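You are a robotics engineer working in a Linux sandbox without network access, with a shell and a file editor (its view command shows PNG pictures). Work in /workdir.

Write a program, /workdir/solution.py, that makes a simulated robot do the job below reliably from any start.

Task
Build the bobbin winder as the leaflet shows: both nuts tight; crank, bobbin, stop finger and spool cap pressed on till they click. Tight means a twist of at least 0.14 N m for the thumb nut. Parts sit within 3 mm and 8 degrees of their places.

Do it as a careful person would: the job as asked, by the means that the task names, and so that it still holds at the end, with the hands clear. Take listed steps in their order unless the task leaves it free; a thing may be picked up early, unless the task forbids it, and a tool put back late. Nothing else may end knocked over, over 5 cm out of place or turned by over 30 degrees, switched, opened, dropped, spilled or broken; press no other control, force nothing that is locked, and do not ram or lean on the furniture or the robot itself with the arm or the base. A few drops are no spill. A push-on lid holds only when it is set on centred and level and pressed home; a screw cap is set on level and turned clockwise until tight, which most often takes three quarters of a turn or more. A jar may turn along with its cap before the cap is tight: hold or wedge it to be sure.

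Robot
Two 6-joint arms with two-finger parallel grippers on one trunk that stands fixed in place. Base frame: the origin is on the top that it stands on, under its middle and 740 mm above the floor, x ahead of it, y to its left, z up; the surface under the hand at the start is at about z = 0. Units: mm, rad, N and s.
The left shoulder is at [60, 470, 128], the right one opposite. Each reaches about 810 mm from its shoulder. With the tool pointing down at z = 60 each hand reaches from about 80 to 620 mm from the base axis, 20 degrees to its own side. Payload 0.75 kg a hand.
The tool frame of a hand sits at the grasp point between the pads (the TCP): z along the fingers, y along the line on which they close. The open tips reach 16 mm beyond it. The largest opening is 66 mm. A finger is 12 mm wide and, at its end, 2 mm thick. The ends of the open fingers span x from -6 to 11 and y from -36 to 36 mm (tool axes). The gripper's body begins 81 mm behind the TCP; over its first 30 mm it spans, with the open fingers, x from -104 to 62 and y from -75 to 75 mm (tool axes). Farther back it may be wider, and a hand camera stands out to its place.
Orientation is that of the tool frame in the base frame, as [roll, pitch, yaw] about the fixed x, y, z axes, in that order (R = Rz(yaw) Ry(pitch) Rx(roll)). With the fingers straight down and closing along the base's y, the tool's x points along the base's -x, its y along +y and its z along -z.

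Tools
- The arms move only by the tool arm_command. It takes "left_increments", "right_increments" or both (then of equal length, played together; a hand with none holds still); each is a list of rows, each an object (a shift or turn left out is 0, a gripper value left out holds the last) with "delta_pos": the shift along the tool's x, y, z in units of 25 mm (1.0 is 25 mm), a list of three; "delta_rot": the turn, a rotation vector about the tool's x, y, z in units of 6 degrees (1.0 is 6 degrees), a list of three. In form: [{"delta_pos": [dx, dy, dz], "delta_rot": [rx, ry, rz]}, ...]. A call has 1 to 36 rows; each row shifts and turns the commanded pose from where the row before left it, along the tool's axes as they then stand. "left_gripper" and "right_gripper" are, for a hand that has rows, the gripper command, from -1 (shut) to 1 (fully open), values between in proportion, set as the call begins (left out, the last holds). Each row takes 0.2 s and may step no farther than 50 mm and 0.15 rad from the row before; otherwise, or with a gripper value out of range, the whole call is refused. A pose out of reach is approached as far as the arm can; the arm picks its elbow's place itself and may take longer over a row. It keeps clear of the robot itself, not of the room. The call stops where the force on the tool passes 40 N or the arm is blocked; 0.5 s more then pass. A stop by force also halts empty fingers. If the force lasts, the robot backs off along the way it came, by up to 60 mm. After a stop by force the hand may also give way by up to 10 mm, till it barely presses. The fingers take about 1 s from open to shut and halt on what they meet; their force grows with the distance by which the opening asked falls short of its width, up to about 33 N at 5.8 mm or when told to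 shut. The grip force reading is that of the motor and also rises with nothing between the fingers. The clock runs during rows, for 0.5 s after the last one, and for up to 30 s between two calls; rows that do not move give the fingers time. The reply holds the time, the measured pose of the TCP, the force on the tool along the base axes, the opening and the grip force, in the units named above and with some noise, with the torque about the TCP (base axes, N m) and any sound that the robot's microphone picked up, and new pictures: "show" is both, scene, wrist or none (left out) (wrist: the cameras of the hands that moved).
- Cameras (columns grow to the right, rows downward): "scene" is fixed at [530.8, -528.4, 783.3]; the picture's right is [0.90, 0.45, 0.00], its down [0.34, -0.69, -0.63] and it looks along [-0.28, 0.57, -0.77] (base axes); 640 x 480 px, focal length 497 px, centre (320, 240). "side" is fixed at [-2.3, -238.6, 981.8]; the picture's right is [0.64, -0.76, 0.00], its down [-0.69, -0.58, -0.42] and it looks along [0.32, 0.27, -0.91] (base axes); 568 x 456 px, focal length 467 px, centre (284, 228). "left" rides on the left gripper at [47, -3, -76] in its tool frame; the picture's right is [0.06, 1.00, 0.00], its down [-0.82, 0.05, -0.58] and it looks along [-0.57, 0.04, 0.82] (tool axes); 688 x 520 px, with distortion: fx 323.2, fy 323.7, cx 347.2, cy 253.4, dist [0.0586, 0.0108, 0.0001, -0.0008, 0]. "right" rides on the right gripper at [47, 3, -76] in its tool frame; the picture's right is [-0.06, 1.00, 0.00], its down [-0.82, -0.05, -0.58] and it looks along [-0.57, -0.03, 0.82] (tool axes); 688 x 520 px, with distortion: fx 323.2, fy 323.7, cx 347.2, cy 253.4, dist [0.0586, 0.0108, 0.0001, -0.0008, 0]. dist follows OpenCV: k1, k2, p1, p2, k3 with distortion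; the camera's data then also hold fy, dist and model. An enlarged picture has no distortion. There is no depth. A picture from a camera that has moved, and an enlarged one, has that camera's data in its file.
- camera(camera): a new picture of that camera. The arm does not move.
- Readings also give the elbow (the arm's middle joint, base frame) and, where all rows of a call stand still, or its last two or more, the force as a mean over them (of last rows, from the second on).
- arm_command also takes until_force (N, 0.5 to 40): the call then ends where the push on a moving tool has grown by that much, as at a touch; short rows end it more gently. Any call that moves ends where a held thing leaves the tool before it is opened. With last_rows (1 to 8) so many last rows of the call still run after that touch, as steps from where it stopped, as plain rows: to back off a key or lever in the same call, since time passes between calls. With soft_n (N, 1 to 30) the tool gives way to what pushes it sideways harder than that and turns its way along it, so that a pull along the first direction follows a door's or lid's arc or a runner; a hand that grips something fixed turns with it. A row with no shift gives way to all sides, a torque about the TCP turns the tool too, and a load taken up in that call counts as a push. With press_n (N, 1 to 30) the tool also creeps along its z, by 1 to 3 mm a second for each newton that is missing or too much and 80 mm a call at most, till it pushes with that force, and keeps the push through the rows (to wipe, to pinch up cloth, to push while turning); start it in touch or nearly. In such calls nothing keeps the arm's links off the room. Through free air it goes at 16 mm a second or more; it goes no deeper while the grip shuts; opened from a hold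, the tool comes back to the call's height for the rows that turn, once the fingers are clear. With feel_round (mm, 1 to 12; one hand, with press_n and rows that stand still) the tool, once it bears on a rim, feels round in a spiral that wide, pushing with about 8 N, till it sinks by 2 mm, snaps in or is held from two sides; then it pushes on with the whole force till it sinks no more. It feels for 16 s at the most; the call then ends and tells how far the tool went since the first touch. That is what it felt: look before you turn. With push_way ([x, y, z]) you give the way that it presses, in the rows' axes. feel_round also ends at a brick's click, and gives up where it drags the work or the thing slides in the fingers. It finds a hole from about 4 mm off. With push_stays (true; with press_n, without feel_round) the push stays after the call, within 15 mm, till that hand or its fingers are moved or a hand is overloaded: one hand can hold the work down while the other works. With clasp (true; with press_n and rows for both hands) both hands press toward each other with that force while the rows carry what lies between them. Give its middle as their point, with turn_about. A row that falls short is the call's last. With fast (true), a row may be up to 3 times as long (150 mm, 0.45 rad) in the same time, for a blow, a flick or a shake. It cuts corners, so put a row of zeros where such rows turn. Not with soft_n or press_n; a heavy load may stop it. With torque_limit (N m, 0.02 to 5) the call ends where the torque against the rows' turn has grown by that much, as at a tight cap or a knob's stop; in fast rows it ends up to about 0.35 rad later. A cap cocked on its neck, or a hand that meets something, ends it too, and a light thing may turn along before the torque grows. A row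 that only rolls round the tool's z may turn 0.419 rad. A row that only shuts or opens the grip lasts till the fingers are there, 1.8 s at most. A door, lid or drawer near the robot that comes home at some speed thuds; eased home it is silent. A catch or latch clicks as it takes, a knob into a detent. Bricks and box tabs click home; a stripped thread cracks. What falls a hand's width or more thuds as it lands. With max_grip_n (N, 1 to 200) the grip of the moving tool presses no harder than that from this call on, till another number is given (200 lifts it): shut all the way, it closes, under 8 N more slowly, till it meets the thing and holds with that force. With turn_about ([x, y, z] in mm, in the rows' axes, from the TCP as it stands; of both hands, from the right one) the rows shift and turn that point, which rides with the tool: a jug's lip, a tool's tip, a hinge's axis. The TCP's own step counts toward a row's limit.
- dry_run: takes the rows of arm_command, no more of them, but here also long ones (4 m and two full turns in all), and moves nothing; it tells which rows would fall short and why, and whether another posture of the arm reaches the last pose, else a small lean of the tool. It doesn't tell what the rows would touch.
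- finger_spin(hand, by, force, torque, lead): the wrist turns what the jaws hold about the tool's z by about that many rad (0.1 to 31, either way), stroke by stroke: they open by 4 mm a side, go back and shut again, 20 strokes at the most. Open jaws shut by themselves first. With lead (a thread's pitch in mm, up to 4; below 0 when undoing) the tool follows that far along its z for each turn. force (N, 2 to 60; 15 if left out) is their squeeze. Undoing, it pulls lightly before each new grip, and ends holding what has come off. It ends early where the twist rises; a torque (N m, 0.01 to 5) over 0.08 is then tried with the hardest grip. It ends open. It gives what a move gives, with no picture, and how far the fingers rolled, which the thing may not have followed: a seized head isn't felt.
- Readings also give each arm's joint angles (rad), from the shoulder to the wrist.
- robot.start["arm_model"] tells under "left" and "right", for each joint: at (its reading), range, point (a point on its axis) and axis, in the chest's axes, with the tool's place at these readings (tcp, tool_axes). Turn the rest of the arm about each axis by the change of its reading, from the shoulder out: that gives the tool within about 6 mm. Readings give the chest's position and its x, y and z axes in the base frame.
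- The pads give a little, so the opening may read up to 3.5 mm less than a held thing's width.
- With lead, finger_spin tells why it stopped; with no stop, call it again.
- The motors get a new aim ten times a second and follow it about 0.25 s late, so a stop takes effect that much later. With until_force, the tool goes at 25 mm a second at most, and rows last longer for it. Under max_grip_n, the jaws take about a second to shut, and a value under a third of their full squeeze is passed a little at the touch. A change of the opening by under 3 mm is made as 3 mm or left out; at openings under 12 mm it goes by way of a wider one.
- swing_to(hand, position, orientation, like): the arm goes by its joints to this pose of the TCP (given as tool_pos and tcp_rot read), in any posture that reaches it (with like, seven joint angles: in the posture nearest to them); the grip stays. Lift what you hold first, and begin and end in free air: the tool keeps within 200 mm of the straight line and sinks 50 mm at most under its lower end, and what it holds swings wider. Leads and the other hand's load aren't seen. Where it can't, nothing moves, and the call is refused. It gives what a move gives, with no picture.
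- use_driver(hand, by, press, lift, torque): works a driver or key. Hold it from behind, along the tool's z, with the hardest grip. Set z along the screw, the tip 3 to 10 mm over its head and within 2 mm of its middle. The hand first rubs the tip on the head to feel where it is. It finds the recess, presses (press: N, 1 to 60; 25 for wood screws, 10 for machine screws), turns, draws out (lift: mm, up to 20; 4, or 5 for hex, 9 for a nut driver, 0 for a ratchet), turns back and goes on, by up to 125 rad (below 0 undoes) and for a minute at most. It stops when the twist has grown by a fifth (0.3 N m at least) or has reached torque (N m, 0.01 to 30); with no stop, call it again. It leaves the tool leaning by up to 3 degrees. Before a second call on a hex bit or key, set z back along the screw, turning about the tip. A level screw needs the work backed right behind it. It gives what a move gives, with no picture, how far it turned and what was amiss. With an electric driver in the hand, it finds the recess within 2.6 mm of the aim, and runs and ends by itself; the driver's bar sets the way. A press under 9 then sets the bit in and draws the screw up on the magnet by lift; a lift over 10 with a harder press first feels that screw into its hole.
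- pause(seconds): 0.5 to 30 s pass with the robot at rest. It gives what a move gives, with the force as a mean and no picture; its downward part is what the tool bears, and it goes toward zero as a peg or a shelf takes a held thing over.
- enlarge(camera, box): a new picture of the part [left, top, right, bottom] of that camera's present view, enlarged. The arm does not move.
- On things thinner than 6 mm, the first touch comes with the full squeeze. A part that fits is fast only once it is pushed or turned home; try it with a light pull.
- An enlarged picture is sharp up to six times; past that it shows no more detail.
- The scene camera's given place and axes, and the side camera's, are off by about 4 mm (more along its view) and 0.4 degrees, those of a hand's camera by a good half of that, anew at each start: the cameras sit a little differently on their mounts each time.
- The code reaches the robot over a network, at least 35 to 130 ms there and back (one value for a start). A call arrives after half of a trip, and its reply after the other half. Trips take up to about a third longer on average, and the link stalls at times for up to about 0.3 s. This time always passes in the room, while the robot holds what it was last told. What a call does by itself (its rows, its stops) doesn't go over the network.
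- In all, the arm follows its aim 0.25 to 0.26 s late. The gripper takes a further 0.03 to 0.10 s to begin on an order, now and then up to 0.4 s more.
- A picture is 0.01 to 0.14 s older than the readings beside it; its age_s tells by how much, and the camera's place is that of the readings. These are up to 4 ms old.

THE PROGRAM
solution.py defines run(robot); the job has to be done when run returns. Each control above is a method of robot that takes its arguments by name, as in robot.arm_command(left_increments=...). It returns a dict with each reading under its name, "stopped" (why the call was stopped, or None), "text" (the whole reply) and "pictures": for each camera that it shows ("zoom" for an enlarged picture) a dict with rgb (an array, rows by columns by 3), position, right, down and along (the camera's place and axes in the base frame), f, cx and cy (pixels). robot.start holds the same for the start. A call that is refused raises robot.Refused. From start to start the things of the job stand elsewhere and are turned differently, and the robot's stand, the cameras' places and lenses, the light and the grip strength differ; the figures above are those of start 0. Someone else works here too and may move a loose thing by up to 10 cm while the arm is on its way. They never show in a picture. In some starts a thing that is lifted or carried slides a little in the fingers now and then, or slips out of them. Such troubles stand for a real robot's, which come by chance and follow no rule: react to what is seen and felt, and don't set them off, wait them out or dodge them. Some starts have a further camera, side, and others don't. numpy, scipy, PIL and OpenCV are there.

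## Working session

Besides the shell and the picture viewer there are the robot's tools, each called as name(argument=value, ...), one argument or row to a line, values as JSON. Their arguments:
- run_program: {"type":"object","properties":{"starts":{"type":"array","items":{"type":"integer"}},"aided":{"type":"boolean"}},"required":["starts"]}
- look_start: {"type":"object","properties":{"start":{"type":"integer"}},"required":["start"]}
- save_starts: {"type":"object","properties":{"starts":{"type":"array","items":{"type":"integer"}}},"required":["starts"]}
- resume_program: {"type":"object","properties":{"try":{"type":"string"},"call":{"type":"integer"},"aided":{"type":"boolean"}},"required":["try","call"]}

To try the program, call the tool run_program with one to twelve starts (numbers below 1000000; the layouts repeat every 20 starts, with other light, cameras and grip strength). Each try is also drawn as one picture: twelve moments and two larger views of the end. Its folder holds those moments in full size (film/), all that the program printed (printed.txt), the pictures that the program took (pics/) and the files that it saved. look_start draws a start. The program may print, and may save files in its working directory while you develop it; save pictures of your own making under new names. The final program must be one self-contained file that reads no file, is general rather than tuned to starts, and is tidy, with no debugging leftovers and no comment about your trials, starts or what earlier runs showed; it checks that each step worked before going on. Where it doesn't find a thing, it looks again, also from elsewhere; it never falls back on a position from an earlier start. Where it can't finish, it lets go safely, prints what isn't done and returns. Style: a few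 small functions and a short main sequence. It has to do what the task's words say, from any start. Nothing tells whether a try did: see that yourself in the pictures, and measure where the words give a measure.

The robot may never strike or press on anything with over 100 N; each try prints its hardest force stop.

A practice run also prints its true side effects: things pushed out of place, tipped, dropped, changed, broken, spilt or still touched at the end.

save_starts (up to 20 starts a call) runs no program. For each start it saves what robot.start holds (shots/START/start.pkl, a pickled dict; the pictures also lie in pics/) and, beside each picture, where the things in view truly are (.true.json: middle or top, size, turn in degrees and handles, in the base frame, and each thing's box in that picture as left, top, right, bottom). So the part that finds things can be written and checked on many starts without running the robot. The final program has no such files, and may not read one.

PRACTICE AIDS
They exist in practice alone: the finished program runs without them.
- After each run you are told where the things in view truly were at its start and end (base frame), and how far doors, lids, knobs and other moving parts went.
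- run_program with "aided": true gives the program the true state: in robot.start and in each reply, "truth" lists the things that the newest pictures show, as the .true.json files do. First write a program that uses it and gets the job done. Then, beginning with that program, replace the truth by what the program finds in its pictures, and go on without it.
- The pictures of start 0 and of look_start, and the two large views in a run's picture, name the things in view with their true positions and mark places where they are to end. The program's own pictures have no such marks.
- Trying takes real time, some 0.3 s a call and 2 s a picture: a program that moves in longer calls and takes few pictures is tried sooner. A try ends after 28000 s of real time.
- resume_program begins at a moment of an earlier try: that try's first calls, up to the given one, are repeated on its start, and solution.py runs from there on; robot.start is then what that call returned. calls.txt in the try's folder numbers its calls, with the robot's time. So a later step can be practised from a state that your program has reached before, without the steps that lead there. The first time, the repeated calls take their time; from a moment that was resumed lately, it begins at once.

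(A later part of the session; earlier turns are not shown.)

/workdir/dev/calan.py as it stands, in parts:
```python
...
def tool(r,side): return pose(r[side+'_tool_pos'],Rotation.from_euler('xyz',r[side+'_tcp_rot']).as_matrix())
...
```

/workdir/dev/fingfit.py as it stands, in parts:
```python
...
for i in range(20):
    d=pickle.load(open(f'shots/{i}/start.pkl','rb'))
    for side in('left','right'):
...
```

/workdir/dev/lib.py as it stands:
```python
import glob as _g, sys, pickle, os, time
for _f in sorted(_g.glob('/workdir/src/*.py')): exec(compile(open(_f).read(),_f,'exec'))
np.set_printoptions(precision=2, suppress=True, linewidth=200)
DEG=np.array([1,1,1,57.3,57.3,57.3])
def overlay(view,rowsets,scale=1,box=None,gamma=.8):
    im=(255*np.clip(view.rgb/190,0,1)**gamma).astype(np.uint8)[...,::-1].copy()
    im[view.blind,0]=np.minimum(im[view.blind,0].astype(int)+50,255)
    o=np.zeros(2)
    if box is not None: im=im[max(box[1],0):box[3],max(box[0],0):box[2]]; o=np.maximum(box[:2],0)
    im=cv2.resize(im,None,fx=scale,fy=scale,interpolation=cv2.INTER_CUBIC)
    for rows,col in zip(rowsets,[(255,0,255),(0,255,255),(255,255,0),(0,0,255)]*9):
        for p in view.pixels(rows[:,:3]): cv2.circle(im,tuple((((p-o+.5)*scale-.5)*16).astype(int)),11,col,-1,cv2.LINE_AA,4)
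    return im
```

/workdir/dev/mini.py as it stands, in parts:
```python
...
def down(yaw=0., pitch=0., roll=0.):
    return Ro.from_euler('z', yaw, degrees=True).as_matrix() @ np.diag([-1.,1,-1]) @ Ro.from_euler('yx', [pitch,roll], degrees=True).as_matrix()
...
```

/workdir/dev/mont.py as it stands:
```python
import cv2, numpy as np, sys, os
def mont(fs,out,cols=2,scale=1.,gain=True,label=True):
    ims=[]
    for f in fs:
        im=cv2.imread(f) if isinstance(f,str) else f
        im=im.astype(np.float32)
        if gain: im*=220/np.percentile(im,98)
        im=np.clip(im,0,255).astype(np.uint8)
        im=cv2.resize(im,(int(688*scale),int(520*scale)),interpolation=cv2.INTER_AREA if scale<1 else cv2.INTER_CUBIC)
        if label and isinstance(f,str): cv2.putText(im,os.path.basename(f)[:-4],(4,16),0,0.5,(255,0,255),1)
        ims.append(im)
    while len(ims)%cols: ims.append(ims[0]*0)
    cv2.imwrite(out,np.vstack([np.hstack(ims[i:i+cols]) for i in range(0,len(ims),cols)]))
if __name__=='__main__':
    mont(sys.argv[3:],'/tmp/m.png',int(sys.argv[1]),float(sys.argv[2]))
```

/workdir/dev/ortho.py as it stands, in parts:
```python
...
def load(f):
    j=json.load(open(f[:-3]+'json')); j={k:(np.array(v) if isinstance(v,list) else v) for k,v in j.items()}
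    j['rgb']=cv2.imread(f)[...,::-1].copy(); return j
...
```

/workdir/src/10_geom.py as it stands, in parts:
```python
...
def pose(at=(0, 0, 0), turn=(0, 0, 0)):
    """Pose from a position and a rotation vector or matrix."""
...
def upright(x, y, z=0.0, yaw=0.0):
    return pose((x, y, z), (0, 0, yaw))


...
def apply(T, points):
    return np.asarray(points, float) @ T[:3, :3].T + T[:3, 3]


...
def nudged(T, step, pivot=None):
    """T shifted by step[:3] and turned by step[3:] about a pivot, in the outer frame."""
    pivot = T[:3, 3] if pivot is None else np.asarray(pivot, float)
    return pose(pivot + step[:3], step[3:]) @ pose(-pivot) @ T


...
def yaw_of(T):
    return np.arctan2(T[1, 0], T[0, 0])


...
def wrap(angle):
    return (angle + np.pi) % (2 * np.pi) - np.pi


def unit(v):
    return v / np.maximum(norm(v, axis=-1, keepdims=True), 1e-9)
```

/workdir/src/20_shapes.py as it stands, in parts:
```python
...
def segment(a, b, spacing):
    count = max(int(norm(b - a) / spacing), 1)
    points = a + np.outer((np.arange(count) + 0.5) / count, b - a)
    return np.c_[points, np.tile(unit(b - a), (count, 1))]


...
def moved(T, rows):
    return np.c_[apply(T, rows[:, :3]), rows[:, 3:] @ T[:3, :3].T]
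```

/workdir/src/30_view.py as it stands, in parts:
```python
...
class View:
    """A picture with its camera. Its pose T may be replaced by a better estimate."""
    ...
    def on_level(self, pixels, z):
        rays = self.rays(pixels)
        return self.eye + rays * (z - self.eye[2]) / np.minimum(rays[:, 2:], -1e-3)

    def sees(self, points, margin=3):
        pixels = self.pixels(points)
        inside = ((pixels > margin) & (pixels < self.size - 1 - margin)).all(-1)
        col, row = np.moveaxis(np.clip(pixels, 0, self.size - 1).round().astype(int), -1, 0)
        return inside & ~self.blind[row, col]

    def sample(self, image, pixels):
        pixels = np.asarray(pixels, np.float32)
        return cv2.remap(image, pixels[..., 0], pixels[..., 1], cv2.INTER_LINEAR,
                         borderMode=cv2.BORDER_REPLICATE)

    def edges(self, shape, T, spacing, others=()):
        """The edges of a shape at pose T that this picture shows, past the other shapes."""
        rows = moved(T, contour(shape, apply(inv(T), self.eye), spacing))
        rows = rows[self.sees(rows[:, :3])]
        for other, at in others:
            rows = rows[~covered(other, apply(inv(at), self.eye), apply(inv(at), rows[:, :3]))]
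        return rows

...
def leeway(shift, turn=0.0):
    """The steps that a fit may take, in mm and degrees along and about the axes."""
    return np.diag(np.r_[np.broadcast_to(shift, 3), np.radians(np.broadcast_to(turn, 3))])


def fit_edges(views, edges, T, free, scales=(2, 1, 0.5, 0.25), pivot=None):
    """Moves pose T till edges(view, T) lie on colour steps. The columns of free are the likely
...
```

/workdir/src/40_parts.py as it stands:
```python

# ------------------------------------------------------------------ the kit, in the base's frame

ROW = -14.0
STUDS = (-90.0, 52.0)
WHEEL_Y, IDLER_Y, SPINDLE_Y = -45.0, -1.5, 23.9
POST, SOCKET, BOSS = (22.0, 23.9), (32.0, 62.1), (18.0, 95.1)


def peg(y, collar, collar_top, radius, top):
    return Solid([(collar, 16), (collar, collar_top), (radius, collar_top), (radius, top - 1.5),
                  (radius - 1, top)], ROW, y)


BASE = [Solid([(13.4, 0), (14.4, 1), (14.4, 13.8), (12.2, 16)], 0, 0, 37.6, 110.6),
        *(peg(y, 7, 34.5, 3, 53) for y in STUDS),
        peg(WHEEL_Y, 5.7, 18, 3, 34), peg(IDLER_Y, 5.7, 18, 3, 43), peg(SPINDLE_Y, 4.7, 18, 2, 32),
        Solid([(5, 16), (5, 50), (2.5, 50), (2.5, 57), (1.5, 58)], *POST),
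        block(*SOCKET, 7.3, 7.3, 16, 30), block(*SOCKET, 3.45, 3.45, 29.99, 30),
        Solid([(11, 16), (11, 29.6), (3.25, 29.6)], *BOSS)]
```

View /tmp/m.png

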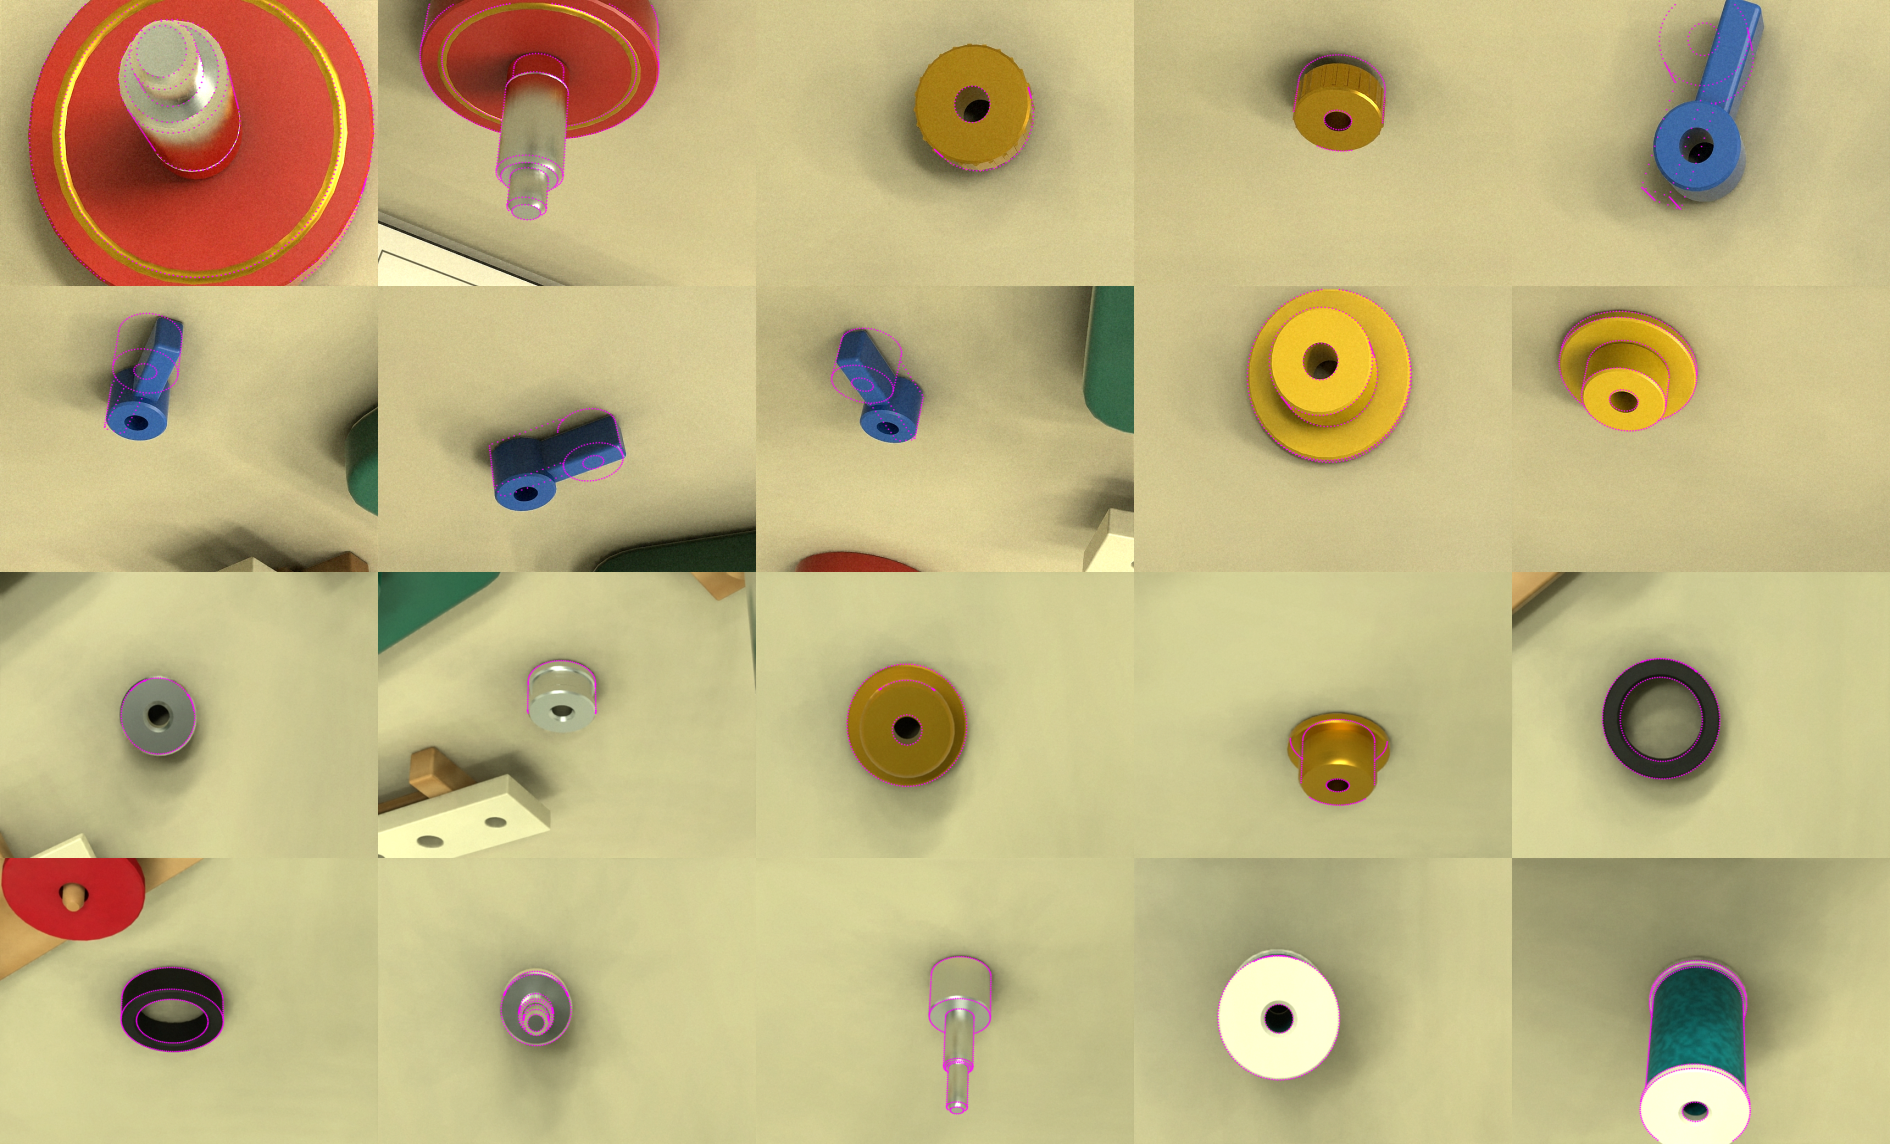

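```bash
cd /workdir && sed -i 's/Solid(\[(13.4, 0), (14.4, 1), (14.4, 13.8), (12.2, 16)\], 0, 0, 37.6, 110.6)/Solid([(12.3, 0), (14.3, 2), (14.3, 13.9), (12.2, 16)], 0, 0, 37.6, 110.6)/; s/peg(y, 7, 34.5, 3, 53)/peg(y, 7, 34.4, 3, 53)/; s/(11, 29.6), (3.25, 29.6)/(11, 29.5), (3.25, 29.5)/' src/40_parts.py
cat > src/50_arm.py <<'E'

# ------------------------------------------------------------------ the arms

JOINTS = [0, 1, 3, 4, 5, 6]
DOWN = np.diag([-1.0, 1.0, -1.0])
TIP = np.array([2.7, 0.0, 16.2])
# A finger's corners with the hand shut: near and far at the tip, far and near at the root, and
# outside at the tip.
FINGER = np.array([(7.4, 0, 16.3), (-2, -0.1, 16.1), (-18.3, 4.6, -29), (15.6, 19.1, -21.9),
                   (7.9, 3.1, 15.1)])


class Trouble(Exception):
    """A step did not work."""


def hand_at(tip, yaw, lean=0.0):
    """The hand's pose with its fingertips at a point. A positive lean lifts the camera's side."""
    return pose(tip, (0, 0, yaw)) @ pose(turn=DOWN) @ pose(turn=(0, lean, 0)) @ pose(-TIP)


def fingers(width):
    return [(FINGER + (0, width / 2, 0)) * (1, side, 1) for side in (1, -1)]


class Arm:
    """One arm. q holds its true joint angles, aim the angles that the robot was last told."""

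    def __init__(self, robot, side):
        start, model = robot.start, robot.start["arm_model"][side]
        chest = pose(start["chest position"], np.transpose(start["chest axes"]))
        self.robot, self.side, self.sign = robot, side, 1 if side == "left" else -1
        self.zero, self.limits = np.array(model["at"])[JOINTS], np.array(model["range"])[JOINTS]
        self.points = apply(chest, model["point"])[JOINTS]
        self.axes = unit(np.array(model["axis"])[JOINTS] @ chest[:3, :3].T)
        tool_axes = Rotation.from_matrix(np.transpose(model["tool_axes"])).as_matrix()
        self.tool = chest @ pose(model["tcp"], tool_axes)
        self.shoulder = self.points[1]
        self.offsets, self.trim, self.read = np.zeros(6), np.zeros((2, 6)), self.zero
        self.note(start)
        self.aim = self.read
        self.mount = self.find_mount(View(start["pictures"][side]))

    def chain(self, q):
        """The hand's pose at these angles, and its step for each joint's turn."""
        T, points, axes = np.eye(4), [], []
        for point, axis, angle in zip(self.points, self.axes, q - self.zero):
            points.append(apply(T, point))
            axes.append(T[:3, :3] @ axis)
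            turn = cv2.Rodrigues(axis * angle)[0]
            T = T @ pose(point - turn @ point, turn)
        T = T @ self.tool
        return T, np.c_[np.cross(axes, T[:3, 3] - points), axes].T

    def solve(self, T, q):
        """The angles near q that bring the hand to T, or as near as they can."""
        lever = np.array([1, 1, 1, 200, 200, 200])
        for _ in range(25):
            now, slope = self.chain(q)
            miss, slope = gap(T, now) * lever, slope * lever[:, None]
            if np.abs(miss).max() < 0.01:
                break
            step = np.linalg.solve(slope.T @ slope + 4 * np.eye(6), slope.T @ miss)
            q = q + step * min(1, 0.4 / np.abs(step).max())
        return q

    def posture(self, T):
        """The elbow-up angles for a pose, or None where it is out of easy reach."""
        was, out = self.tool[:2, 3] - self.shoulder[:2], apply(T, (0, 0, -200))[:2] - self.shoulder[:2]
        swing = wrap(np.arctan2(out[1], out[0]) - np.arctan2(was[1], was[0])) * self.axes[0, 2]
        q = np.array([wrap(self.zero[0] + swing), 0.2, 1.3, 0, 1.6, 0])
        q[5] = wrap(yaw_of(T) - yaw_of(self.chain(q)[0])) * self.axes[5, 2]
        q = self.solve(T, q)
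        q[5] = wrap(q[5])
        free = np.minimum(q - self.limits[:, 0], self.limits[:, 1] - q).min() > 0.1
        easy = q[1] > -0.6 and q[2] > 0.3 and q[4] > 0.3 and abs(q[3]) < 1.5
        return q if free and easy and norm(gap(T, self.chain(q)[0])) < 0.1 else None

    @property
    def q(self):
        return self.read + self.offsets

    @property
    def hand(self):
        return self.chain(self.q)[0]

    def note(self, reply):
        """Takes in the readings of a reply."""
        self.reply, self.width = reply, reply[f"{self.side}_width"]
        turn = Rotation.from_euler("xyz", reply[f"{self.side}_tcp_rot"]).as_matrix()
        self.read = self.solve(pose(reply[f"{self.side}_tool_pos"], turn),
                               np.array(reply[f"{self.side}_joint angles"])[JOINTS])
        if reply.get("stopped"):
            self.aim = self.read

    def sync(self):
        """Tells the robot afresh, in free air, where the hand is to be."""
        aim = self.read - self.lag(self.q, 0)
        T = self.chain(aim)[0]
        self.note(self.robot.swing_to(
            hand=self.side, position=T[:3, 3].tolist(), like=np.insert(aim, 2, 0).tolist(),
            orientation=Rotation.from_matrix(T[:3, :3]).as_euler("xyz").tolist()))
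        self.aim = aim

    def lag(self, q, way):
        """How far friction and weight keep each joint from its aim as it moves up or down."""
        reach = norm(apply(self.chain(q)[0], (0, 0, -100))[:2] - self.shoulder[:2])
        rising, falling = self.trim + 1e-3 * np.array([[-3, 2, -2, -3.5, -3, -3.5],
                                                       [3, 0.08 * reach, 12, 3.5, 4, 3.5]])
        return (rising + falling) / 2 + way * (rising - falling) / 2

    def follow(self, path, free=True, **options):
        """Drives the joints along a path, each led by its lag. Free moves teach the lag."""
        aims, last, way = [], self.q, np.zeros(6)
        for q in path:
            moving = np.abs(q - last) > 5e-4
            way, last = np.where(moving, np.sign(q - last), way), np.where(moving, q, last)
            if not aims:
                aims.append(self.read - self.lag(self.q, way))
            aims.append(q - self.offsets - self.lag(q, way))
        self.send(aims, **options)
        if free and not self.reply["stopped"]:
            miss = np.clip(self.q - path[-1], -0.015, 0.015) * np.abs(way)
            self.trim += miss * (0.4 + 0.2 * np.array([way, -way]))

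    def send(self, aims, **options):
        """Sends the aims as rows, in as many calls as they need."""
        rows, last = [], self.chain(self.aim)[0]
        for T in (self.chain(aim)[0] for aim in aims):
            step = gap(T, last)
            count = int(max(norm(step[:3]) / 48, norm(step[3:]) / 0.145)) + 1
            for _ in range(count):
                local = step.reshape(2, 3) @ last[:3, :3] / count
                rows.append({"delta_pos": (local[0] / 25).tolist(),
                             "delta_rot": (local[1] / np.radians(6)).tolist()})
                last = nudged(last, step / count)
        self.aim = aims[-1]
        for first in range(0, len(rows), 36):
            self.note(self.robot.arm_command(
                **{f"{self.side}_increments": rows[first:first + 36]}, **options))
            if self.reply["stopped"]:
                break

    def line(self, q, T, pace=30):
        """Angles that take the hand from q straight to T."""
        start, end = self.chain(q)[0], self.posture(T)
        if end is None:
            raise Trouble("out of reach")
        count = int(max(norm(T[:3, 3] - start[:3, 3]) / pace, np.abs(end - q).max() / 0.12)) + 1
        path = [q]
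        for share in np.arange(1, count + 1) / count:
            turn = self.chain(q + share * (end - q))[0][:3, :3]
            path.append(self.solve(pose(start[:3, 3] + share * (T - start)[:3, 3], turn), path[-1]))
        return path[1:]

    def go(self, *poses, pace=30, **options):
        path = [self.q]
        for T in poses:
            path += self.line(path[-1], T, pace)
        self.follow(path[1:], **options)

    def grip(self, width, force=200):
        self.send([self.read - self.lag(self.q, 0)])
        self.send([self.aim], max_grip_n=force, **{f"{self.side}_gripper": width / 33 - 1})

    def find_mount(self, view):
        """The camera's true pose in the hand, from where it sees the fingers."""
        view.T = inv(self.hand) @ view.T
        rows = np.vstack([segment(corners[a], corners[b], 1.5)[1:-1]
                          for corners in fingers(self.width) for a, b in ((0, 1), (1, 2), (4, 3))])
        fit = fit_edges([view], lambda _, T: moved(T, rows), np.eye(4), leeway(4, 0.2),
                        (4, 3, 2, 1, 0.5, 0.3), view.eye)
        return inv(fit.T) @ view.T

    def view(self, picture):
        """A picture of this hand's camera, blind where the fingers are."""
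        view, blind = View(picture), np.zeros(picture["rgb"].shape[:2], np.uint8)
        view.T = self.mount
        for (near, far, far_root, root, outer), side in zip(fingers(self.width), (60, -60)):
            corners = [far, near, outer, root, root + (1, side, 0), far_root + (0, side, -25),
                       1.45 * far_root - 0.45 * far]
            rim = np.linspace(corners, np.roll(corners, -1, 0), 6, axis=1).reshape(-1, 3)
            cv2.fillPoly(blind, [view.pixels(rim).round().astype(np.int32)], 1)
        view.blind = cv2.dilate(blind, np.ones((int(view.f[0] / 130) * 2 + 3,) * 2)) > 0
        view.T = self.hand @ self.mount
        return view

    def look(self):
        self.send([self.read - self.lag(self.q, 0)], show="wrist")
        return self.view(self.reply["pictures"][self.side])

    def zoom(self, view, points):
        """An enlarged picture of the part of a wide view that holds these points."""
        pixels = np.clip(view.pixels(points), 0, view.size)
        low, high = pixels.min(0), pixels.max(0)
        size = view.size * np.clip(((high - low + 24) / view.size).max(), 1 / 4, 0.9)
        corner = np.clip((low + high - size) / 2, 0, view.size - size)
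        box = np.r_[corner, corner + size].astype(int).tolist()
        return self.view(self.robot.enlarge(camera=self.side, box=box)["pictures"]["zoom"])

    def viewpoint(self, target, distance, yaw, lean):
        """The pose from which the camera has a point in the clear upper part of its picture."""
        T = hand_at((0, 0, 0), yaw, lean)
        return pose(target - apply(T @ self.mount, distance * unit(np.array([0, -0.45, 1])))) @ T
E
cat > src/60_calib.py <<'E'

# ------------------------------------------------------------------ learning the arms' errors

def tints(view):
    """The picture's colours as shares of the table's colour."""
    rgb = cv2.GaussianBlur(view.rgb, (0, 0), 0.8)
    some = rgb[::4, ::4][~view.blind[::4, ::4]]
    light = some.sum(1)
    return rgb / np.median(some[light > 0.75 * np.percentile(light, 70)], axis=0)


def spot_base(view):
    """A first pose of the base from its green patch, or None."""
    r, g, b = np.moveaxis(tints(view), -1, 0)
    green = ((g > 1.2 * r + 0.01) & (g > 0.92 * b) & (g < 0.8) & ~view.blind).astype(np.uint8)
    patches = [view.on_level(c[:, 0], 14)[:, :2].astype(np.float32)
               for c in cv2.findContours(green, cv2.RETR_EXTERNAL, cv2.CHAIN_APPROX_NONE)[0]]
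    patches = [p for p in patches if 60 < p[:, 0].mean() < 460 and abs(p[:, 1].mean()) < 300]
    patch = max(patches, key=cv2.contourArea, default=None)
    if patch is None or cv2.contourArea(patch) < 4000:
        return None
    centre, size, angle = cv2.minAreaRect(patch)
    return upright(*centre, 0, (np.radians(angle) + np.pi / 2 * (size[0] < size[1])) % np.pi - np.pi / 2)


def fit_base(view, guesses, scales):
    """The best fit of the bare base to a view whose camera may be far off."""
    fits = []
    for T in guesses:
        T = fit_edges([view], lambda v, T: v.edges(BASE[:1], T, 2), T, leeway(10, 4), scales, view.eye).T
        fits.append(fit_edges([view], lambda v, T: v.edges(BASE, T, 1), T, leeway(5, 2),
                              (2, 1.5, 1, 0.5, 0.3), view.eye))
    return max(fits, key=lambda fit: fit.share)


def reconcile(arms, sights, base):
    """Sets the arms' joint offsets so that all sights agree on one base, and gives its pose."""
    def misses(p):
        placed, out = upright(p[0], p[1], 0, p[2]), [p[3:] / 0.03]
        for arm, read, seen, weight in sights:
            offsets = p[3:].reshape(2, 6)[arms.index(arm)]
            out.append(weight @ gap(arm.chain(read + offsets)[0] @ arm.mount, placed @ seen))
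        return np.concatenate(out)

    start = np.r_[base[:2, 3], yaw_of(base), arms[0].offsets, arms[1].offsets]
    p = least_squares(misses, start, x_scale="jac", loss="soft_l1", f_scale=2).x
    arms[0].offsets, arms[1].offsets = p[3:].reshape(2, 6)
    return upright(p[0], p[1], 0, p[2])


def sight_of(arm, view, fit):
    spread = fit.spread + leeway(0.5, 0.1) ** 2
    return arm, arm.read, inv(fit.T) @ view.T, np.linalg.cholesky(np.linalg.inv(spread)).T


def park(arm):
    tip = apply(arm.hand, TIP)
    rest = hand_at((230, 400 * arm.sign, 200), 0)
    arm.go(pose((0, 0, max(200 - tip[2], 0))) @ arm.hand, rest)


def first_sight(arm):
    """Looks for the base from high above till its whole shape fits."""
    spots = [(250, 0), (150, 0), (350, 0), (250, 120 * arm.sign)] * 3
    target, yaw = spots.pop(0), 0.0
    for _ in range(10):
        arm.go(arm.viewpoint(np.r_[target, 16], 340, yaw, 0.15))
        view = arm.look()
        guess = spot_base(view)
        if guess is not None:
            fit = fit_base(view, [guess, guess @ upright(0, 0, 0, np.pi)], (6, 4, 3))
            if fit.share > 0.68:
                return sight_of(arm, view, fit), fit.T
        if guess is None or norm(guess[:2, 3] - target) < 15:
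            target = spots.pop(0)
        else:
            target, yaw = guess[:2, 3], yaw_of(guess)
    raise Trouble("the base was not found")


def calibrate(arms):
    """Finds the base, and by looking at it from several postures the arms' joint offsets."""
    sights = []
    for arm in arms:
        sight, base = first_sight(arm)
        sights.append(sight)
        base = reconcile(arms, sights, base)
        for yaw, lean, distance in ((0, -0.1, 210), (-0.9, -0.45, 230), (-1.6, -0.55, 290),
                                    (-1.2, 0.1, 220), (0.5, -0.1, 220)):
            T = arm.viewpoint(apply(base, (0, 0, 16)), distance, yaw * arm.sign, lean)
            if arm.posture(T) is not None:
                arm.go(T)
                view = arm.look()
                fit = fit_base(view, [base], (4, 3))
                if fit.share > 0.68:
                    sights.append(sight_of(arm, view, fit))
                    base = reconcile(arms, sights, base)
        park(arm)
    return base
E
cat > dev/hooks.py <<'E'
# dev only: call counting, tracing, checkpoints
import pickle, time, os, sys
np.set_printoptions(precision=2, suppress=True, linewidth=220)
DEG=np.array([1,1,1,57.3,57.3,57.3])
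class Counted:
    def __init__(s,robot,n=0): s.__dict__.update(r=robot,n=n,start=robot.start,Refused=robot.Refused,truth={},clock=0); s.keep(robot.start)
    def keep(s,out):
        for t in out.get('truth',[]): s.truth[t['name']]=t
        s.clock=out.get('clock',s.clock)
    def __getattr__(s,k):
        f=getattr(s.r,k)
        def g(**kw):
            s.n+=1; out=f(**kw); s.keep(out)
            if out.get('stopped') or k in('finger_spin',) or 'hear' in out.get('text','') or 'sound' in out.get('text',''): log('   call',s.n,k,'|',' / '.join(l for l in out['text'].split('\n') if not l.startswith(('left_','right_','chest'))))
            return out
        return g
def log(*a):
    with open('log.txt','a') as f: print(*a,file=f)
def overlay(view,rowsets,scale=1,box=None,gamma=.8):
    im=(255*np.clip(view.rgb/190,0,1)**gamma).astype(np.uint8)[...,::-1].copy()
    im[view.blind,0]=np.minimum(im[view.blind,0].astype(int)+40,255)
    for rows,col in zip(rowsets,[(255,0,255),(0,255,255),(255,255,0),(0,0,255)]*9):
        for p in view.pixels(rows[:,:3]): cv2.circle(im,tuple((p*16).astype(int)),11,col,-1,cv2.LINE_AA,4)
    return im
E
cat > dev/build.py <<'E'
"""python3 dev/build.py [devmain.py ...]: concatenates src (+ hooks + dev mains) into solution.py"""
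import glob,sys
s=''.join(open(f).read() for f in sorted(glob.glob('/workdir/src/*.py')))
if sys.argv[1:]: s+='\n'+open('/workdir/dev/hooks.py').read()+''.join('\n'+open(f).read() for f in sys.argv[1:])
compile(s,'solution.py','exec'); open('/workdir/solution.py','w').write(s); print(len(s.split('\n')),'lines')
E
cat > dev/m_side.py <<'E'
def run(robot):
    robot=Counted(robot); truth=[t for t in robot.start['truth']]
    arms=[Arm(robot,s) for s in('right','left')]
    for a in arms: a.sync(); park(a)
    rec=reconcile
    def r2(arms,sights,base):
        b=rec(arms,sights,base); a=sights[-1][0]; log(robot.n,robot.clock,a.side,len(sights),b[:2,3],round(yaw_of(b)*57.3,2),a.offsets*1000,'trim',a.trim.ravel()*1000); r2.s=sights; return b
    globals()['reconcile']=r2
    base=calibrate(arms)
    for a,read,seen,w in r2.s: log(a.side,gap(a.chain(read+a.offsets)[0]@a.mount,base@seen)*DEG)
    out=[]
    for a in arms:
        for t in truth:
            n=t['name']; P=np.array(t['centre'])
            if (P[1]>0)!=(a.side=='left') or n=='pin rest': continue
            az=np.arctan2(*(P-a.shoulder)[1::-1])
            for dy,lean,dist in((0,-.95,260),(.7,-.8,250),(-.7,-.45,200),(0,.15,170)):
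                T=a.viewpoint(P,dist+(60 if a.side=='left' and lean>-.5 else 0),az+dy,lean)
                T=pose((0,0,max(0,(112 if a.side=='left' else 70)-apply(T,TIP)[2])))@T
                if a.posture(T) is None or norm(T[:2,3])<210 or T[0,3]>440: continue
                up=lambda T:pose((0,0,max(0,150-T[2,3])))@T
                a.go(up(a.hand),up(T),T); v=a.look(); h=np.array(t['size'])/2; h[:2]=h[:2].max()
                z=a.zoom(v,P+np.array([[i,j,k] for i in(-1,1) for j in(-1,1) for k in(-1,1)])*h*.7)
                z.rgb=z.rgb.astype(np.float16); out.append((n,t,z))
        park(a)
    pickle.dump([(n,t,z.__dict__) for n,t,z in out],open('side.pkl','wb'))
E
sed -i 's/), 1 \/ 4, 0.9)/), 1 \/ 6, 0.9)/' src/50_arm.py
python3 dev/build.py dev/m_side.py && cat > /tmp/a.py <<'E'
import sys; sys.path.insert(0,'dev')
from lib import *
class R: start=pickle.load(open('shots/0/start.pkl','rb'))
for s in('left','right'):
    a=Arm(R,s); print(a.mount,a.q,a.zero)
    for yaw in(0,1,2,-2): print(a.posture(hand_at((230,100,100),yaw)))
    print(a.viewpoint(np.array([250,0,16]),340,0,.15)@a.mount)
E
python3 /tmp/a.py
```

```text
665 lines
[[  0.06  -0.81  -0.58  46.48]
 [  1.     0.05   0.04  -2.81]
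 [ -0.    -0.58   0.82 -71.95]
 [  0.     0.     0.     1.  ]] [0.89 0.24 1.3  0.   1.61 0.89] [0.89 0.24 1.3  0.   1.61 0.89]
[1.13 0.22 1.67 0.   1.26 1.13]
[1.13 0.21 1.68 0.   1.25 2.13]
None
[ 1.14  0.22  1.66 -0.    1.26 -0.86]
[[ -0.06   0.89   0.45 235.59]
 [  1.     0.05   0.04  -4.04]
 [  0.01   0.45  -0.89 355.67]
 [  0.     0.     0.     1.  ]]
[[ -0.06  -0.81  -0.58  45.15]
 [  1.    -0.05  -0.04   3.18]
 [  0.    -0.58   0.82 -75.04]
 [  0.     0.     0.     1.  ]] [1.05 0.33 0.97 0.   1.85 1.05] [1.06 0.33 0.97 0.   1.85 1.05]
None
None
None
None
[[  0.06   0.89   0.45 235.36]
 [  1.    -0.05  -0.04   4.25]
 [ -0.01   0.45  -0.89 355.66]
 [  0.     0.     0.     1.  ]]
```

run_program(
  starts=[0],
  aided=true,
)

```text
start 0: the program crashed; ended at 8 s after 4 calls; force stops 0; side effects: none; picture: runs/012_start0/film.png
truly, at the start (base frame, mm): drive wheel middle [409.0, -213.0, 24.0], turned -56.0 degrees; idler hub middle [338.0, 364.0, 7.0], turned 83.0 degrees; rubber tyre middle [362.0, 229.0, 5.0], turned -157.0 degrees; spindle middle [430.0, 352.0, 23.0], turned 24.0 degrees; bridge plate middle [338.0, -53.0, 16.0], turned -100.0 degrees; spool pin middle [296.0, 150.0, 49.0], turned -89.0 degrees; felt pad middle [294.0, 254.0, 20.0], turned -89.0 degrees; thread spool middle [203.0, 394.0, 26.0], turned -97.0 degrees; thread guide middle [295.0, 202.0, 32.0], turned -89.0 degrees; thumb nut middle [481.0, -251.0, 7.0], turned 100.0 degrees; thumb nut middle [266.0, -340.0, 7.0], turned 145.0 degrees; crank middle [185.0, -277.0, 8.0], turned 6.0 degrees; bobbin middle [325.0, 68.0, 6.0], turned 76.0 degrees; stop finger middle [277.0, -193.0, 6.0], turned -72.0 degrees; spool cap middle [59.0, -181.0, 6.0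], turned -130.0 degrees; pin rest middle [295.0, 202.0, 13.0], turned -89.0 degrees
truly, at the end (base frame, mm): drive wheel middle [409.0, -213.0, 24.0], turned -56.0 degrees; idler hub middle [338.0, 364.0, 7.0], turned 83.0 degrees; rubber tyre middle [362.0, 229.0, 5.0], turned -157.0 degrees; spindle middle [430.0, 352.0, 23.0], turned 24.0 degrees; bridge plate middle [338.0, -53.0, 16.0], turned -100.0 degrees; spool pin middle [296.0, 150.0, 49.0], turned -89.0 degrees; felt pad middle [294.0, 254.0, 20.0], turned -89.0 degrees; thread spool middle [203.0, 394.0, 26.0], turned -97.0 degrees; thread guide middle [295.0, 202.0, 32.0], turned -89.0 degrees; thumb nut middle [481.0, -251.0, 7.0], turned 100.0 degrees; thumb nut middle [266.0, -340.0, 7.0], turned 145.0 degrees; crank middle [185.0, -277.0, 8.0], turned 6.0 degrees; bobbin middle [325.0, 68.0, 6.0], turned 76.0 degrees; stop finger middle [277.0, -193.0, 6.0], turned -72.0 degrees; spool cap middle [59.0, -181.0, 6.0], turned -130.0 degrees; pin rest middle [295.0, 202.0, 13.0], turned -89.0 degrees
Traceback (most recent call last):
  File "solution.py", line 647, in run
    base=calibrate(arms)
  File "solution.py", line 598, in calibrate
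    sight, base = first_sight(arm)
                  ~~~~~~~~~~~^^^^^
  File "solution.py", line 580, in first_sight
    arm.go(arm.viewpoint(np.r_[target, 16], 340, yaw, 0.15))
    ~~~~~~^^^^^^^^^^^^^^^^^^^^^^^^^^^^^^^^^^^^^^^^^^^^^^^^^^
  File "solution.py", line 468, in go
    path += self.line(path[-1], T, pace)
            ~~~~~~~~~^^^^^^^^^^^^^^^^^^^
  File "solution.py", line 457, in line
    raise Trouble("out of reach")
<run_path>.Trouble: out of reach
```

```bash
cd /workdir && cat $(ls -d runs/* | tail -1)/log.txt
```

```text
cat: runs/012_start0/log.txt: No such file or directory
```

```bash
cd /workdir && python3 - <<'E'
s=open('src/50_arm.py').read()
s=s.replace('''def hand_at(tip, yaw, lean=0.0):
    """The hand's pose with its fingertips at a point. A positive lean lifts the camera's side."""
    return pose(tip, (0, 0, yaw)) @ pose(turn=DOWN) @ pose(turn=(0, lean, 0)) @ pose(-TIP)''','''def hand_at(tip, yaw, lean=0.0, roll=0.0):
    """The hand's pose with its fingertips at a point. At yaw 0 its camera looks along x; a
    positive lean points the fingers back, a positive roll to the left."""
    turn = Rotation.from_euler("ZXY", (yaw, roll, lean)).as_matrix()
    return pose(tip, turn @ DOWN) @ pose(-TIP)''')
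s=s.replace("def viewpoint(self, target, distance, yaw, lean):","def viewpoint(self, target, distance, *turn):").replace("T = hand_at((0, 0, 0), yaw, lean)","T = hand_at((0, 0, 0), *turn)")
open('src/50_arm.py','w').write(s)
s=open('src/60_calib.py').read()
s=s.replace("340, yaw, 0.15))","340, yaw, 0.1, -0.4 * arm.sign))")
s=s.replace('''        for yaw, lean, distance in ((0, -0.1, 210), (-0.9, -0.45, 230), (-1.6, -0.55, 290),
                                    (-1.2, 0.1, 220), (0.5, -0.1, 220)):
            T = arm.viewpoint(apply(base, (0, 0, 16)), distance, yaw * arm.sign, lean)''','''        for distance, yaw, lean, roll in ((210, 0, -0.1, 0.1), (230, 0.9, -0.45, 0), (290, 1.6, -0.55, 0),
                                          (220, 1.2, 0, 0), (220, -0.5, -0.1, 0.3), (200, 0.2, 0.1, 0)):
            T = arm.viewpoint(apply(base, (0, 0, 16)), distance, -yaw * arm.sign, lean, -roll * arm.sign)''')
open('src/60_calib.py','w').write(s)
E
cat > /tmp/a.py <<'E'
import sys; sys.path.insert(0,'dev')
from lib import *
class R: start=pickle.load(open('shots/0/start.pkl','rb'))
for s in('left','right'):
    a=Arm(R,s)
    for B in((250,0),(350,0),(270,70*-a.sign)):
        T=a.viewpoint(np.r_[B,16],340,0,.1,-.4*a.sign); print(B,T[:3,3],a.posture(T))
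    for distance, yaw, lean, roll in ((210, 0, -0.1, 0.1), (230, 0.9, -0.45, 0), (290, 1.6, -0.55, 0),(220, 1.2, 0, 0), (220, -0.5, -0.1, 0.3), (200, 0.2, 0.1, 0)):
        T=a.viewpoint(np.r_[270,-70,16],distance,-yaw*a.sign,lean,-roll*a.sign); print(apply(T,TIP),a.posture(T))
E
python3 /tmp/a.py; python3 dev/build.py dev/m_side.py
```

```text
(250, 0) [257.69 101.01 258.07] [0.93 0.02 1.51 0.33 1.36 0.88]
(350, 0) [357.69 101.01 258.07] [0.74 0.26 1.19 0.36 1.5  0.73]
(270, -70) [277.69  31.01 258.07] [0.99 0.26 1.18 0.3  1.42 0.96]
[261.83 -57.93 133.12] [ 1.22  0.71  0.77 -0.06  1.54  1.23]
[232.75 -22.93 139.81] [ 1.3   0.29  1.49 -0.21  0.95  0.49]
[272.66  42.62 177.4 ] [ 0.97  0.1   1.66  0.39  0.95 -0.79]
[270.8  -71.52 143.78] None
[242.17 -42.12 137.57] [ 1.29  0.46  1.21 -0.17  1.21  1.84]
[286.06 -72.81 123.06] None
(250, 0) [ 255.83 -100.01  255.27] [0.93 0.01 1.52 0.32 1.35 0.88]
(350, 0) [ 355.83 -100.01  255.27] [0.75 0.25 1.2  0.36 1.49 0.73]
(270, 70) [275.83 -30.01 255.27] [0.99 0.26 1.19 0.3  1.41 0.97]
[260.68 -81.99 129.85] [ 1.11  0.2   1.6  -0.05  1.21  1.13]
[ 232.94 -117.19  136.35] [ 1.18 -0.12  2.04 -0.17  0.8   0.37]
[ 272.84 -182.27  173.94] [ 0.69 -0.23  2.05  0.51  1.02 -1.12]
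[270.49 -69.94 140.65] [ 1.09  0.34  1.34  0.    1.46 -0.11]
[241.51 -96.68 134.38] [ 1.18  0.02  1.84 -0.16  0.99  1.76]
[284.39 -67.78 120.09] [1.02 0.43 1.28 0.07 1.5  0.81]
667 lines
```

run_program(
  starts=[0],
  aided=true,
)

```text
start 0: the program crashed; ended at 72 s after 33 calls; force stops 0; side effects: none; picture: runs/013_start0/film.png
truly, at the start (base frame, mm): drive wheel middle [409.0, -213.0, 24.0], turned -56.0 degrees; idler hub middle [338.0, 364.0, 7.0], turned 83.0 degrees; rubber tyre middle [362.0, 229.0, 5.0], turned -157.0 degrees; spindle middle [430.0, 352.0, 23.0], turned 24.0 degrees; bridge plate middle [338.0, -53.0, 16.0], turned -100.0 degrees; spool pin middle [296.0, 150.0, 49.0], turned -89.0 degrees; felt pad middle [294.0, 254.0, 20.0], turned -89.0 degrees; thread spool middle [203.0, 394.0, 26.0], turned -97.0 degrees; thread guide middle [295.0, 202.0, 32.0], turned -89.0 degrees; thumb nut middle [481.0, -251.0, 7.0], turned 100.0 degrees; thumb nut middle [266.0, -340.0, 7.0], turned 145.0 degrees; crank middle [185.0, -277.0, 8.0], turned 6.0 degrees; bobbin middle [325.0, 68.0, 6.0], turned 76.0 degrees; stop finger middle [277.0, -193.0, 6.0], turned -72.0 degrees; spool cap middle [59.0, -181.0, 6.0], turned -130.0 degrees; pin rest middle [295.0, 202.0, 13.0], turned -89.0 degrees
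truly, at the end (base frame, mm): drive wheel middle [409.0, -213.0, 24.0], turned -56.0 degrees; idler hub middle [338.0, 364.0, 7.0], turned 83.0 degrees; rubber tyre middle [362.0, 229.0, 5.0], turned -157.0 degrees; spindle middle [430.0, 352.0, 23.0], turned 24.0 degrees; bridge plate middle [338.0, -53.0, 16.0], turned -100.0 degrees; spool pin middle [296.0, 150.0, 49.0], turned -89.0 degrees; felt pad middle [294.0, 254.0, 20.0], turned -89.0 degrees; thread spool middle [203.0, 394.0, 26.0], turned -97.0 degrees; thread guide middle [295.0, 202.0, 32.0], turned -89.0 degrees; thumb nut middle [481.0, -251.0, 7.0], turned 100.0 degrees; thumb nut middle [266.0, -340.0, 7.0], turned 145.0 degrees; crank middle [185.0, -277.0, 8.0], turned 6.0 degrees; bobbin middle [325.0, 68.0, 6.0], turned 76.0 degrees; stop finger middle [277.0, -193.0, 6.0], turned -72.0 degrees; spool cap middle [59.0, -181.0, 6.0], turned -130.0 degrees; winder base middle [220.0, -20.0, 29.0], turned -90.0 degrees
Traceback (most recent call last):
  File "solution.py", line 649, in run
    base=calibrate(arms)
  File "solution.py", line 613, in calibrate
    park(arm)
    ~~~~^^^^^
  File "solution.py", line 574, in park
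    arm.go(pose((0, 0, max(200 - tip[2], 0))) @ arm.hand, rest)
    ~~~~~~^^^^^^^^^^^^^^^^^^^^^^^^^^^^^^^^^^^^^^^^^^^^^^^^^^^^^
  File "solution.py", line 470, in go
    path += self.line(path[-1], T, pace)
            ~~~~~~~~~^^^^^^^^^^^^^^^^^^^
  File "solution.py", line 459, in line
    raise Trouble("out of reach")
<run_path>.Trouble: out of reach
```

```bash
cd /workdir && cat $(ls -d runs/* | tail -1)/log.txt; head -5 $(ls -d runs/* | tail -1)/calls.txt | cut -c1-300
```

```text
6 11.7 right 1 [234.64 -29.25] -1.41 [  0.     0.13  -2.35 -61.25 -13.62 -15.46] trim [ 1.94 -2.75  2.16 -4.88 -0.7   2.89  2.21  1.09  4.87 -3.99 -0.82  2.28]
8 15.0 right 2 [232.79 -25.68] -0.35 [ -0.05  10.69 -10.5  -51.13 -12.23 -34.18] trim [ 0.86 -3.38  3.09 -4.03 -1.83  0.49  1.85  0.88  7.68 -1.43 -4.22  1.48]
10 19.3 right 3 [231.69 -26.86] -0.65 [  0.94   4.7   -1.58 -50.78 -14.42 -27.81] trim [ 1.35 -2.35 -1.04 -3.74  0.02  1.48  2.02  3.96  6.31 -0.57  1.35  4.46]
12 24.0 right 4 [233.41 -24.55] -0.59 [ -1.15  12.73 -12.55 -52.06 -12.4  -30.74] trim [ 1.86 -2.04 -0.68 -5.54  0.2   2.75  3.55  4.89  6.42 -1.17  1.41  8.26]
14 27.5 right 5 [233.83 -24.93] -0.84 [ -0.04  12.3  -12.21 -55.99 -12.18 -24.1 ] trim [-0.44 -0.56 -0.93 -4.76 -1.51 -0.68  2.78  5.38  5.7   1.17  0.84  7.11]
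16 32.6 right 6 [233.08 -25.18] -0.95 [  0.9   10.45  -8.96 -54.68 -13.97 -21.72] trim [-1.52  0.93 -6.25 -4.23  0.22 -3.38  2.42  9.85  3.93  2.77  6.03  6.21]
18 36.4 right 7 [233.25 -25.04] -0.88 [  0.28  10.84  -9.43 -54.   -14.4  -23.92] trim [-2.28  1.49 -6.55 -0.6  -1.93 -5.03  0.15 10.03  3.01  3.97  5.31  1.28]
21 44.8 left 8 [224.13 -21.44] 0.28 [ 22.55  17.16 -24.71 -57.61  12.48  18.44] trim [-0.81  1.9  -1.75 -1.87  0.92  0.39  1.3   2.66 -1.45 -1.01  1.13  0.84]
23 49.2 left 9 [223.81 -20.19] 0.23 [  8.22  17.47 -22.95 -45.46  17.44   1.78] trim [-1.71 -0.48 -0.29 -0.74  0.86 -1.65  1.    1.87  2.92  2.37  1.11  0.16]
25 53.8 left 10 [221.57 -19.08] 0.5 [ 11.12   9.31  -9.22 -45.73  12.33   7.83] trim [-1.95  0.12 -2.76 -0.35  1.78 -2.01  0.92  3.68  2.09  3.55  3.89 -0.92]
27 58.3 left 11 [222.99 -19.39] 0.3 [  8.17   9.75 -10.17 -46.49  12.03   2.33] trim [-1.46 -0.11 -2.57 -6.29  1.11  0.9   2.4   2.99  2.16  1.57  1.86  7.82]
29 62.5 left 12 [221.87 -18.27] 0.38 [ 10.17   5.72  -5.97 -47.23  12.6    5.75] trim [-2.29  2.38 -3.13 -6.34  0.68 -0.46  2.12  3.81  0.49  1.43  1.72  7.37]
31 68.0 left 13 [221.67 -18.16] 0.4 [ 10.13   5.7   -5.29 -46.56  11.87   5.83] trim [-0.71  2.18 -0.75 -6.14  0.69 -0.16  2.65  3.22  1.28  2.03  1.75  7.47]
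33 71.8 left 14 [221.8  -17.87] 0.35 [  9.08   5.    -4.14 -45.26  10.82   3.74] trim [-1.25  2.01  0.3  -2.34 -0.93 -1.39  1.05  3.16  4.42  3.29  1.21  3.79]
1 0.9 s swing_to
2 4.2 s arm_command
3 5.0 s swing_to
4 8.0 s arm_command
5 11.0 s arm_command
```

```bash
cd /workdir && cat > /tmp/a.py <<'E'
import sys; sys.path.insert(0,'dev')
from lib import *
from mont import mont
ims=[]
for i in range(20):
    d=pickle.load(open(f'shots/{i}/start.pkl','rb')); print(i,d['chest position'],list(d['pictures']),d['arm_model']['left']['point'][1],end=' | ')
    v=View(d['pictures']['scene']); X,Y=np.meshgrid(np.arange(700,-150,-3.),np.arange(650,-650,-3.),indexing='ij')
    im=v.sample(v.rgb,v.pixels(np.stack([X,Y,0*X],-1))); im=(255*np.clip(im/170,0,1)**.7).astype(np.uint8)[...,::-1].copy()
    im[~v.sees(np.stack([X,Y,0*X],-1))]=0
    P=lambda x,y:(int((650-y)/3),int((700-x)/3))
    cv2.line(im,P(500,600),P(500,-600),(255,0,255)); cv2.circle(im,P(0,0),15,(255,0,255))
    for s in(1,-1): cv2.circle(im,P(60,470*s),35,(255,0,255))
    cv2.putText(im,str(i),(5,20),0,.7,(0,255,255),2); ims.append(im)
cv2.imwrite('/tmp/m.png',np.vstack([np.hstack(ims[i:i+4]) for i in range(0,20,4)]))
E
python3 /tmp/a.py
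```

```text
0 [-0.2, -0.0, 128.1] ['scene', 'right', 'left', 'side'] [60.0, 470.0, 0.0] | 1 [0.1, -0.2, 128.2] ['scene', 'right', 'left', 'side'] [60.0, 470.0, 0.0] | 2 [0.2, -0.1, 128.1] ['scene', 'right', 'left', 'side'] [60.0, 470.0, 0.0] | 3 [-0.1, 0.1, 127.9] ['scene', 'right', 'left', 'side'] [60.0, 470.0, 0.0] | 4 [-0.0, 0.1, 128.1] ['scene', 'right', 'left', 'side'] [60.0, 470.0, 0.0] | 5 [0.1, 0.1, 128.0] ['scene', 'right', 'left', 'side'] [60.0, 470.0, 0.0] | 6 [-0.0, 0.3, 127.9] ['scene', 'right', 'left', 'side'] [60.0, 470.0, 0.0] | 7 [0.0, 0.2, 127.9] ['scene', 'right', 'left', 'side'] [60.0, 470.0, 0.0] | 8 [0.1, -0.1, 128.1] ['scene', 'right', 'left', 'side'] [60.0, 470.0, 0.0] | 9 [0.0, 0.0, 128.0] ['scene', 'right', 'left', 'side'] [60.0, 470.0, 0.0] | 10 [0.2, -0.1, 127.9] ['scene', 'right', 'left', 'side'] [60.0, 470.0, 0.0] | 11 [-0.1, 0.0, 127.8] ['scene', 'right', 'left', 'side'] [60.0, 470.0, 0.0] | 12 [-0.1, 0.1, 127.9] ['scene', 'right', 'left', 'side'] [60.0, 470.0, 0.0] | 13 [0.0, 0.0, 127.9] ['scene', 'right', 'left', 'side'] [60.0, 470.0, 0.0] | 14 [-0.1, -0.1, 128.1] ['scene', 'right', 'left', 'side'] [60.0, 470.0, 0.0] | 15 [0.1, 0.1, 127.9] ['scene', 'right', 'left', 'side'] [60.0, 470.0, 0.0] | 16 [-0.1, 0.0, 128.1] ['scene', 'right', 'left', 'side'] [60.0, 470.0, 0.0] | 17 [0.1, -0.0, 128.0] ['scene', 'right', 'left', 'side'] [60.0, 470.0, 0.0] | 18 [-0.2, -0.1, 127.7] ['scene', 'right', 'left', 'side'] [60.0, 470.0, 0.0] | 19 [0.2, -0.0, 128.0] ['scene', 'right', 'left', 'side'] [60.0, 470.0, 0.0] | 
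```

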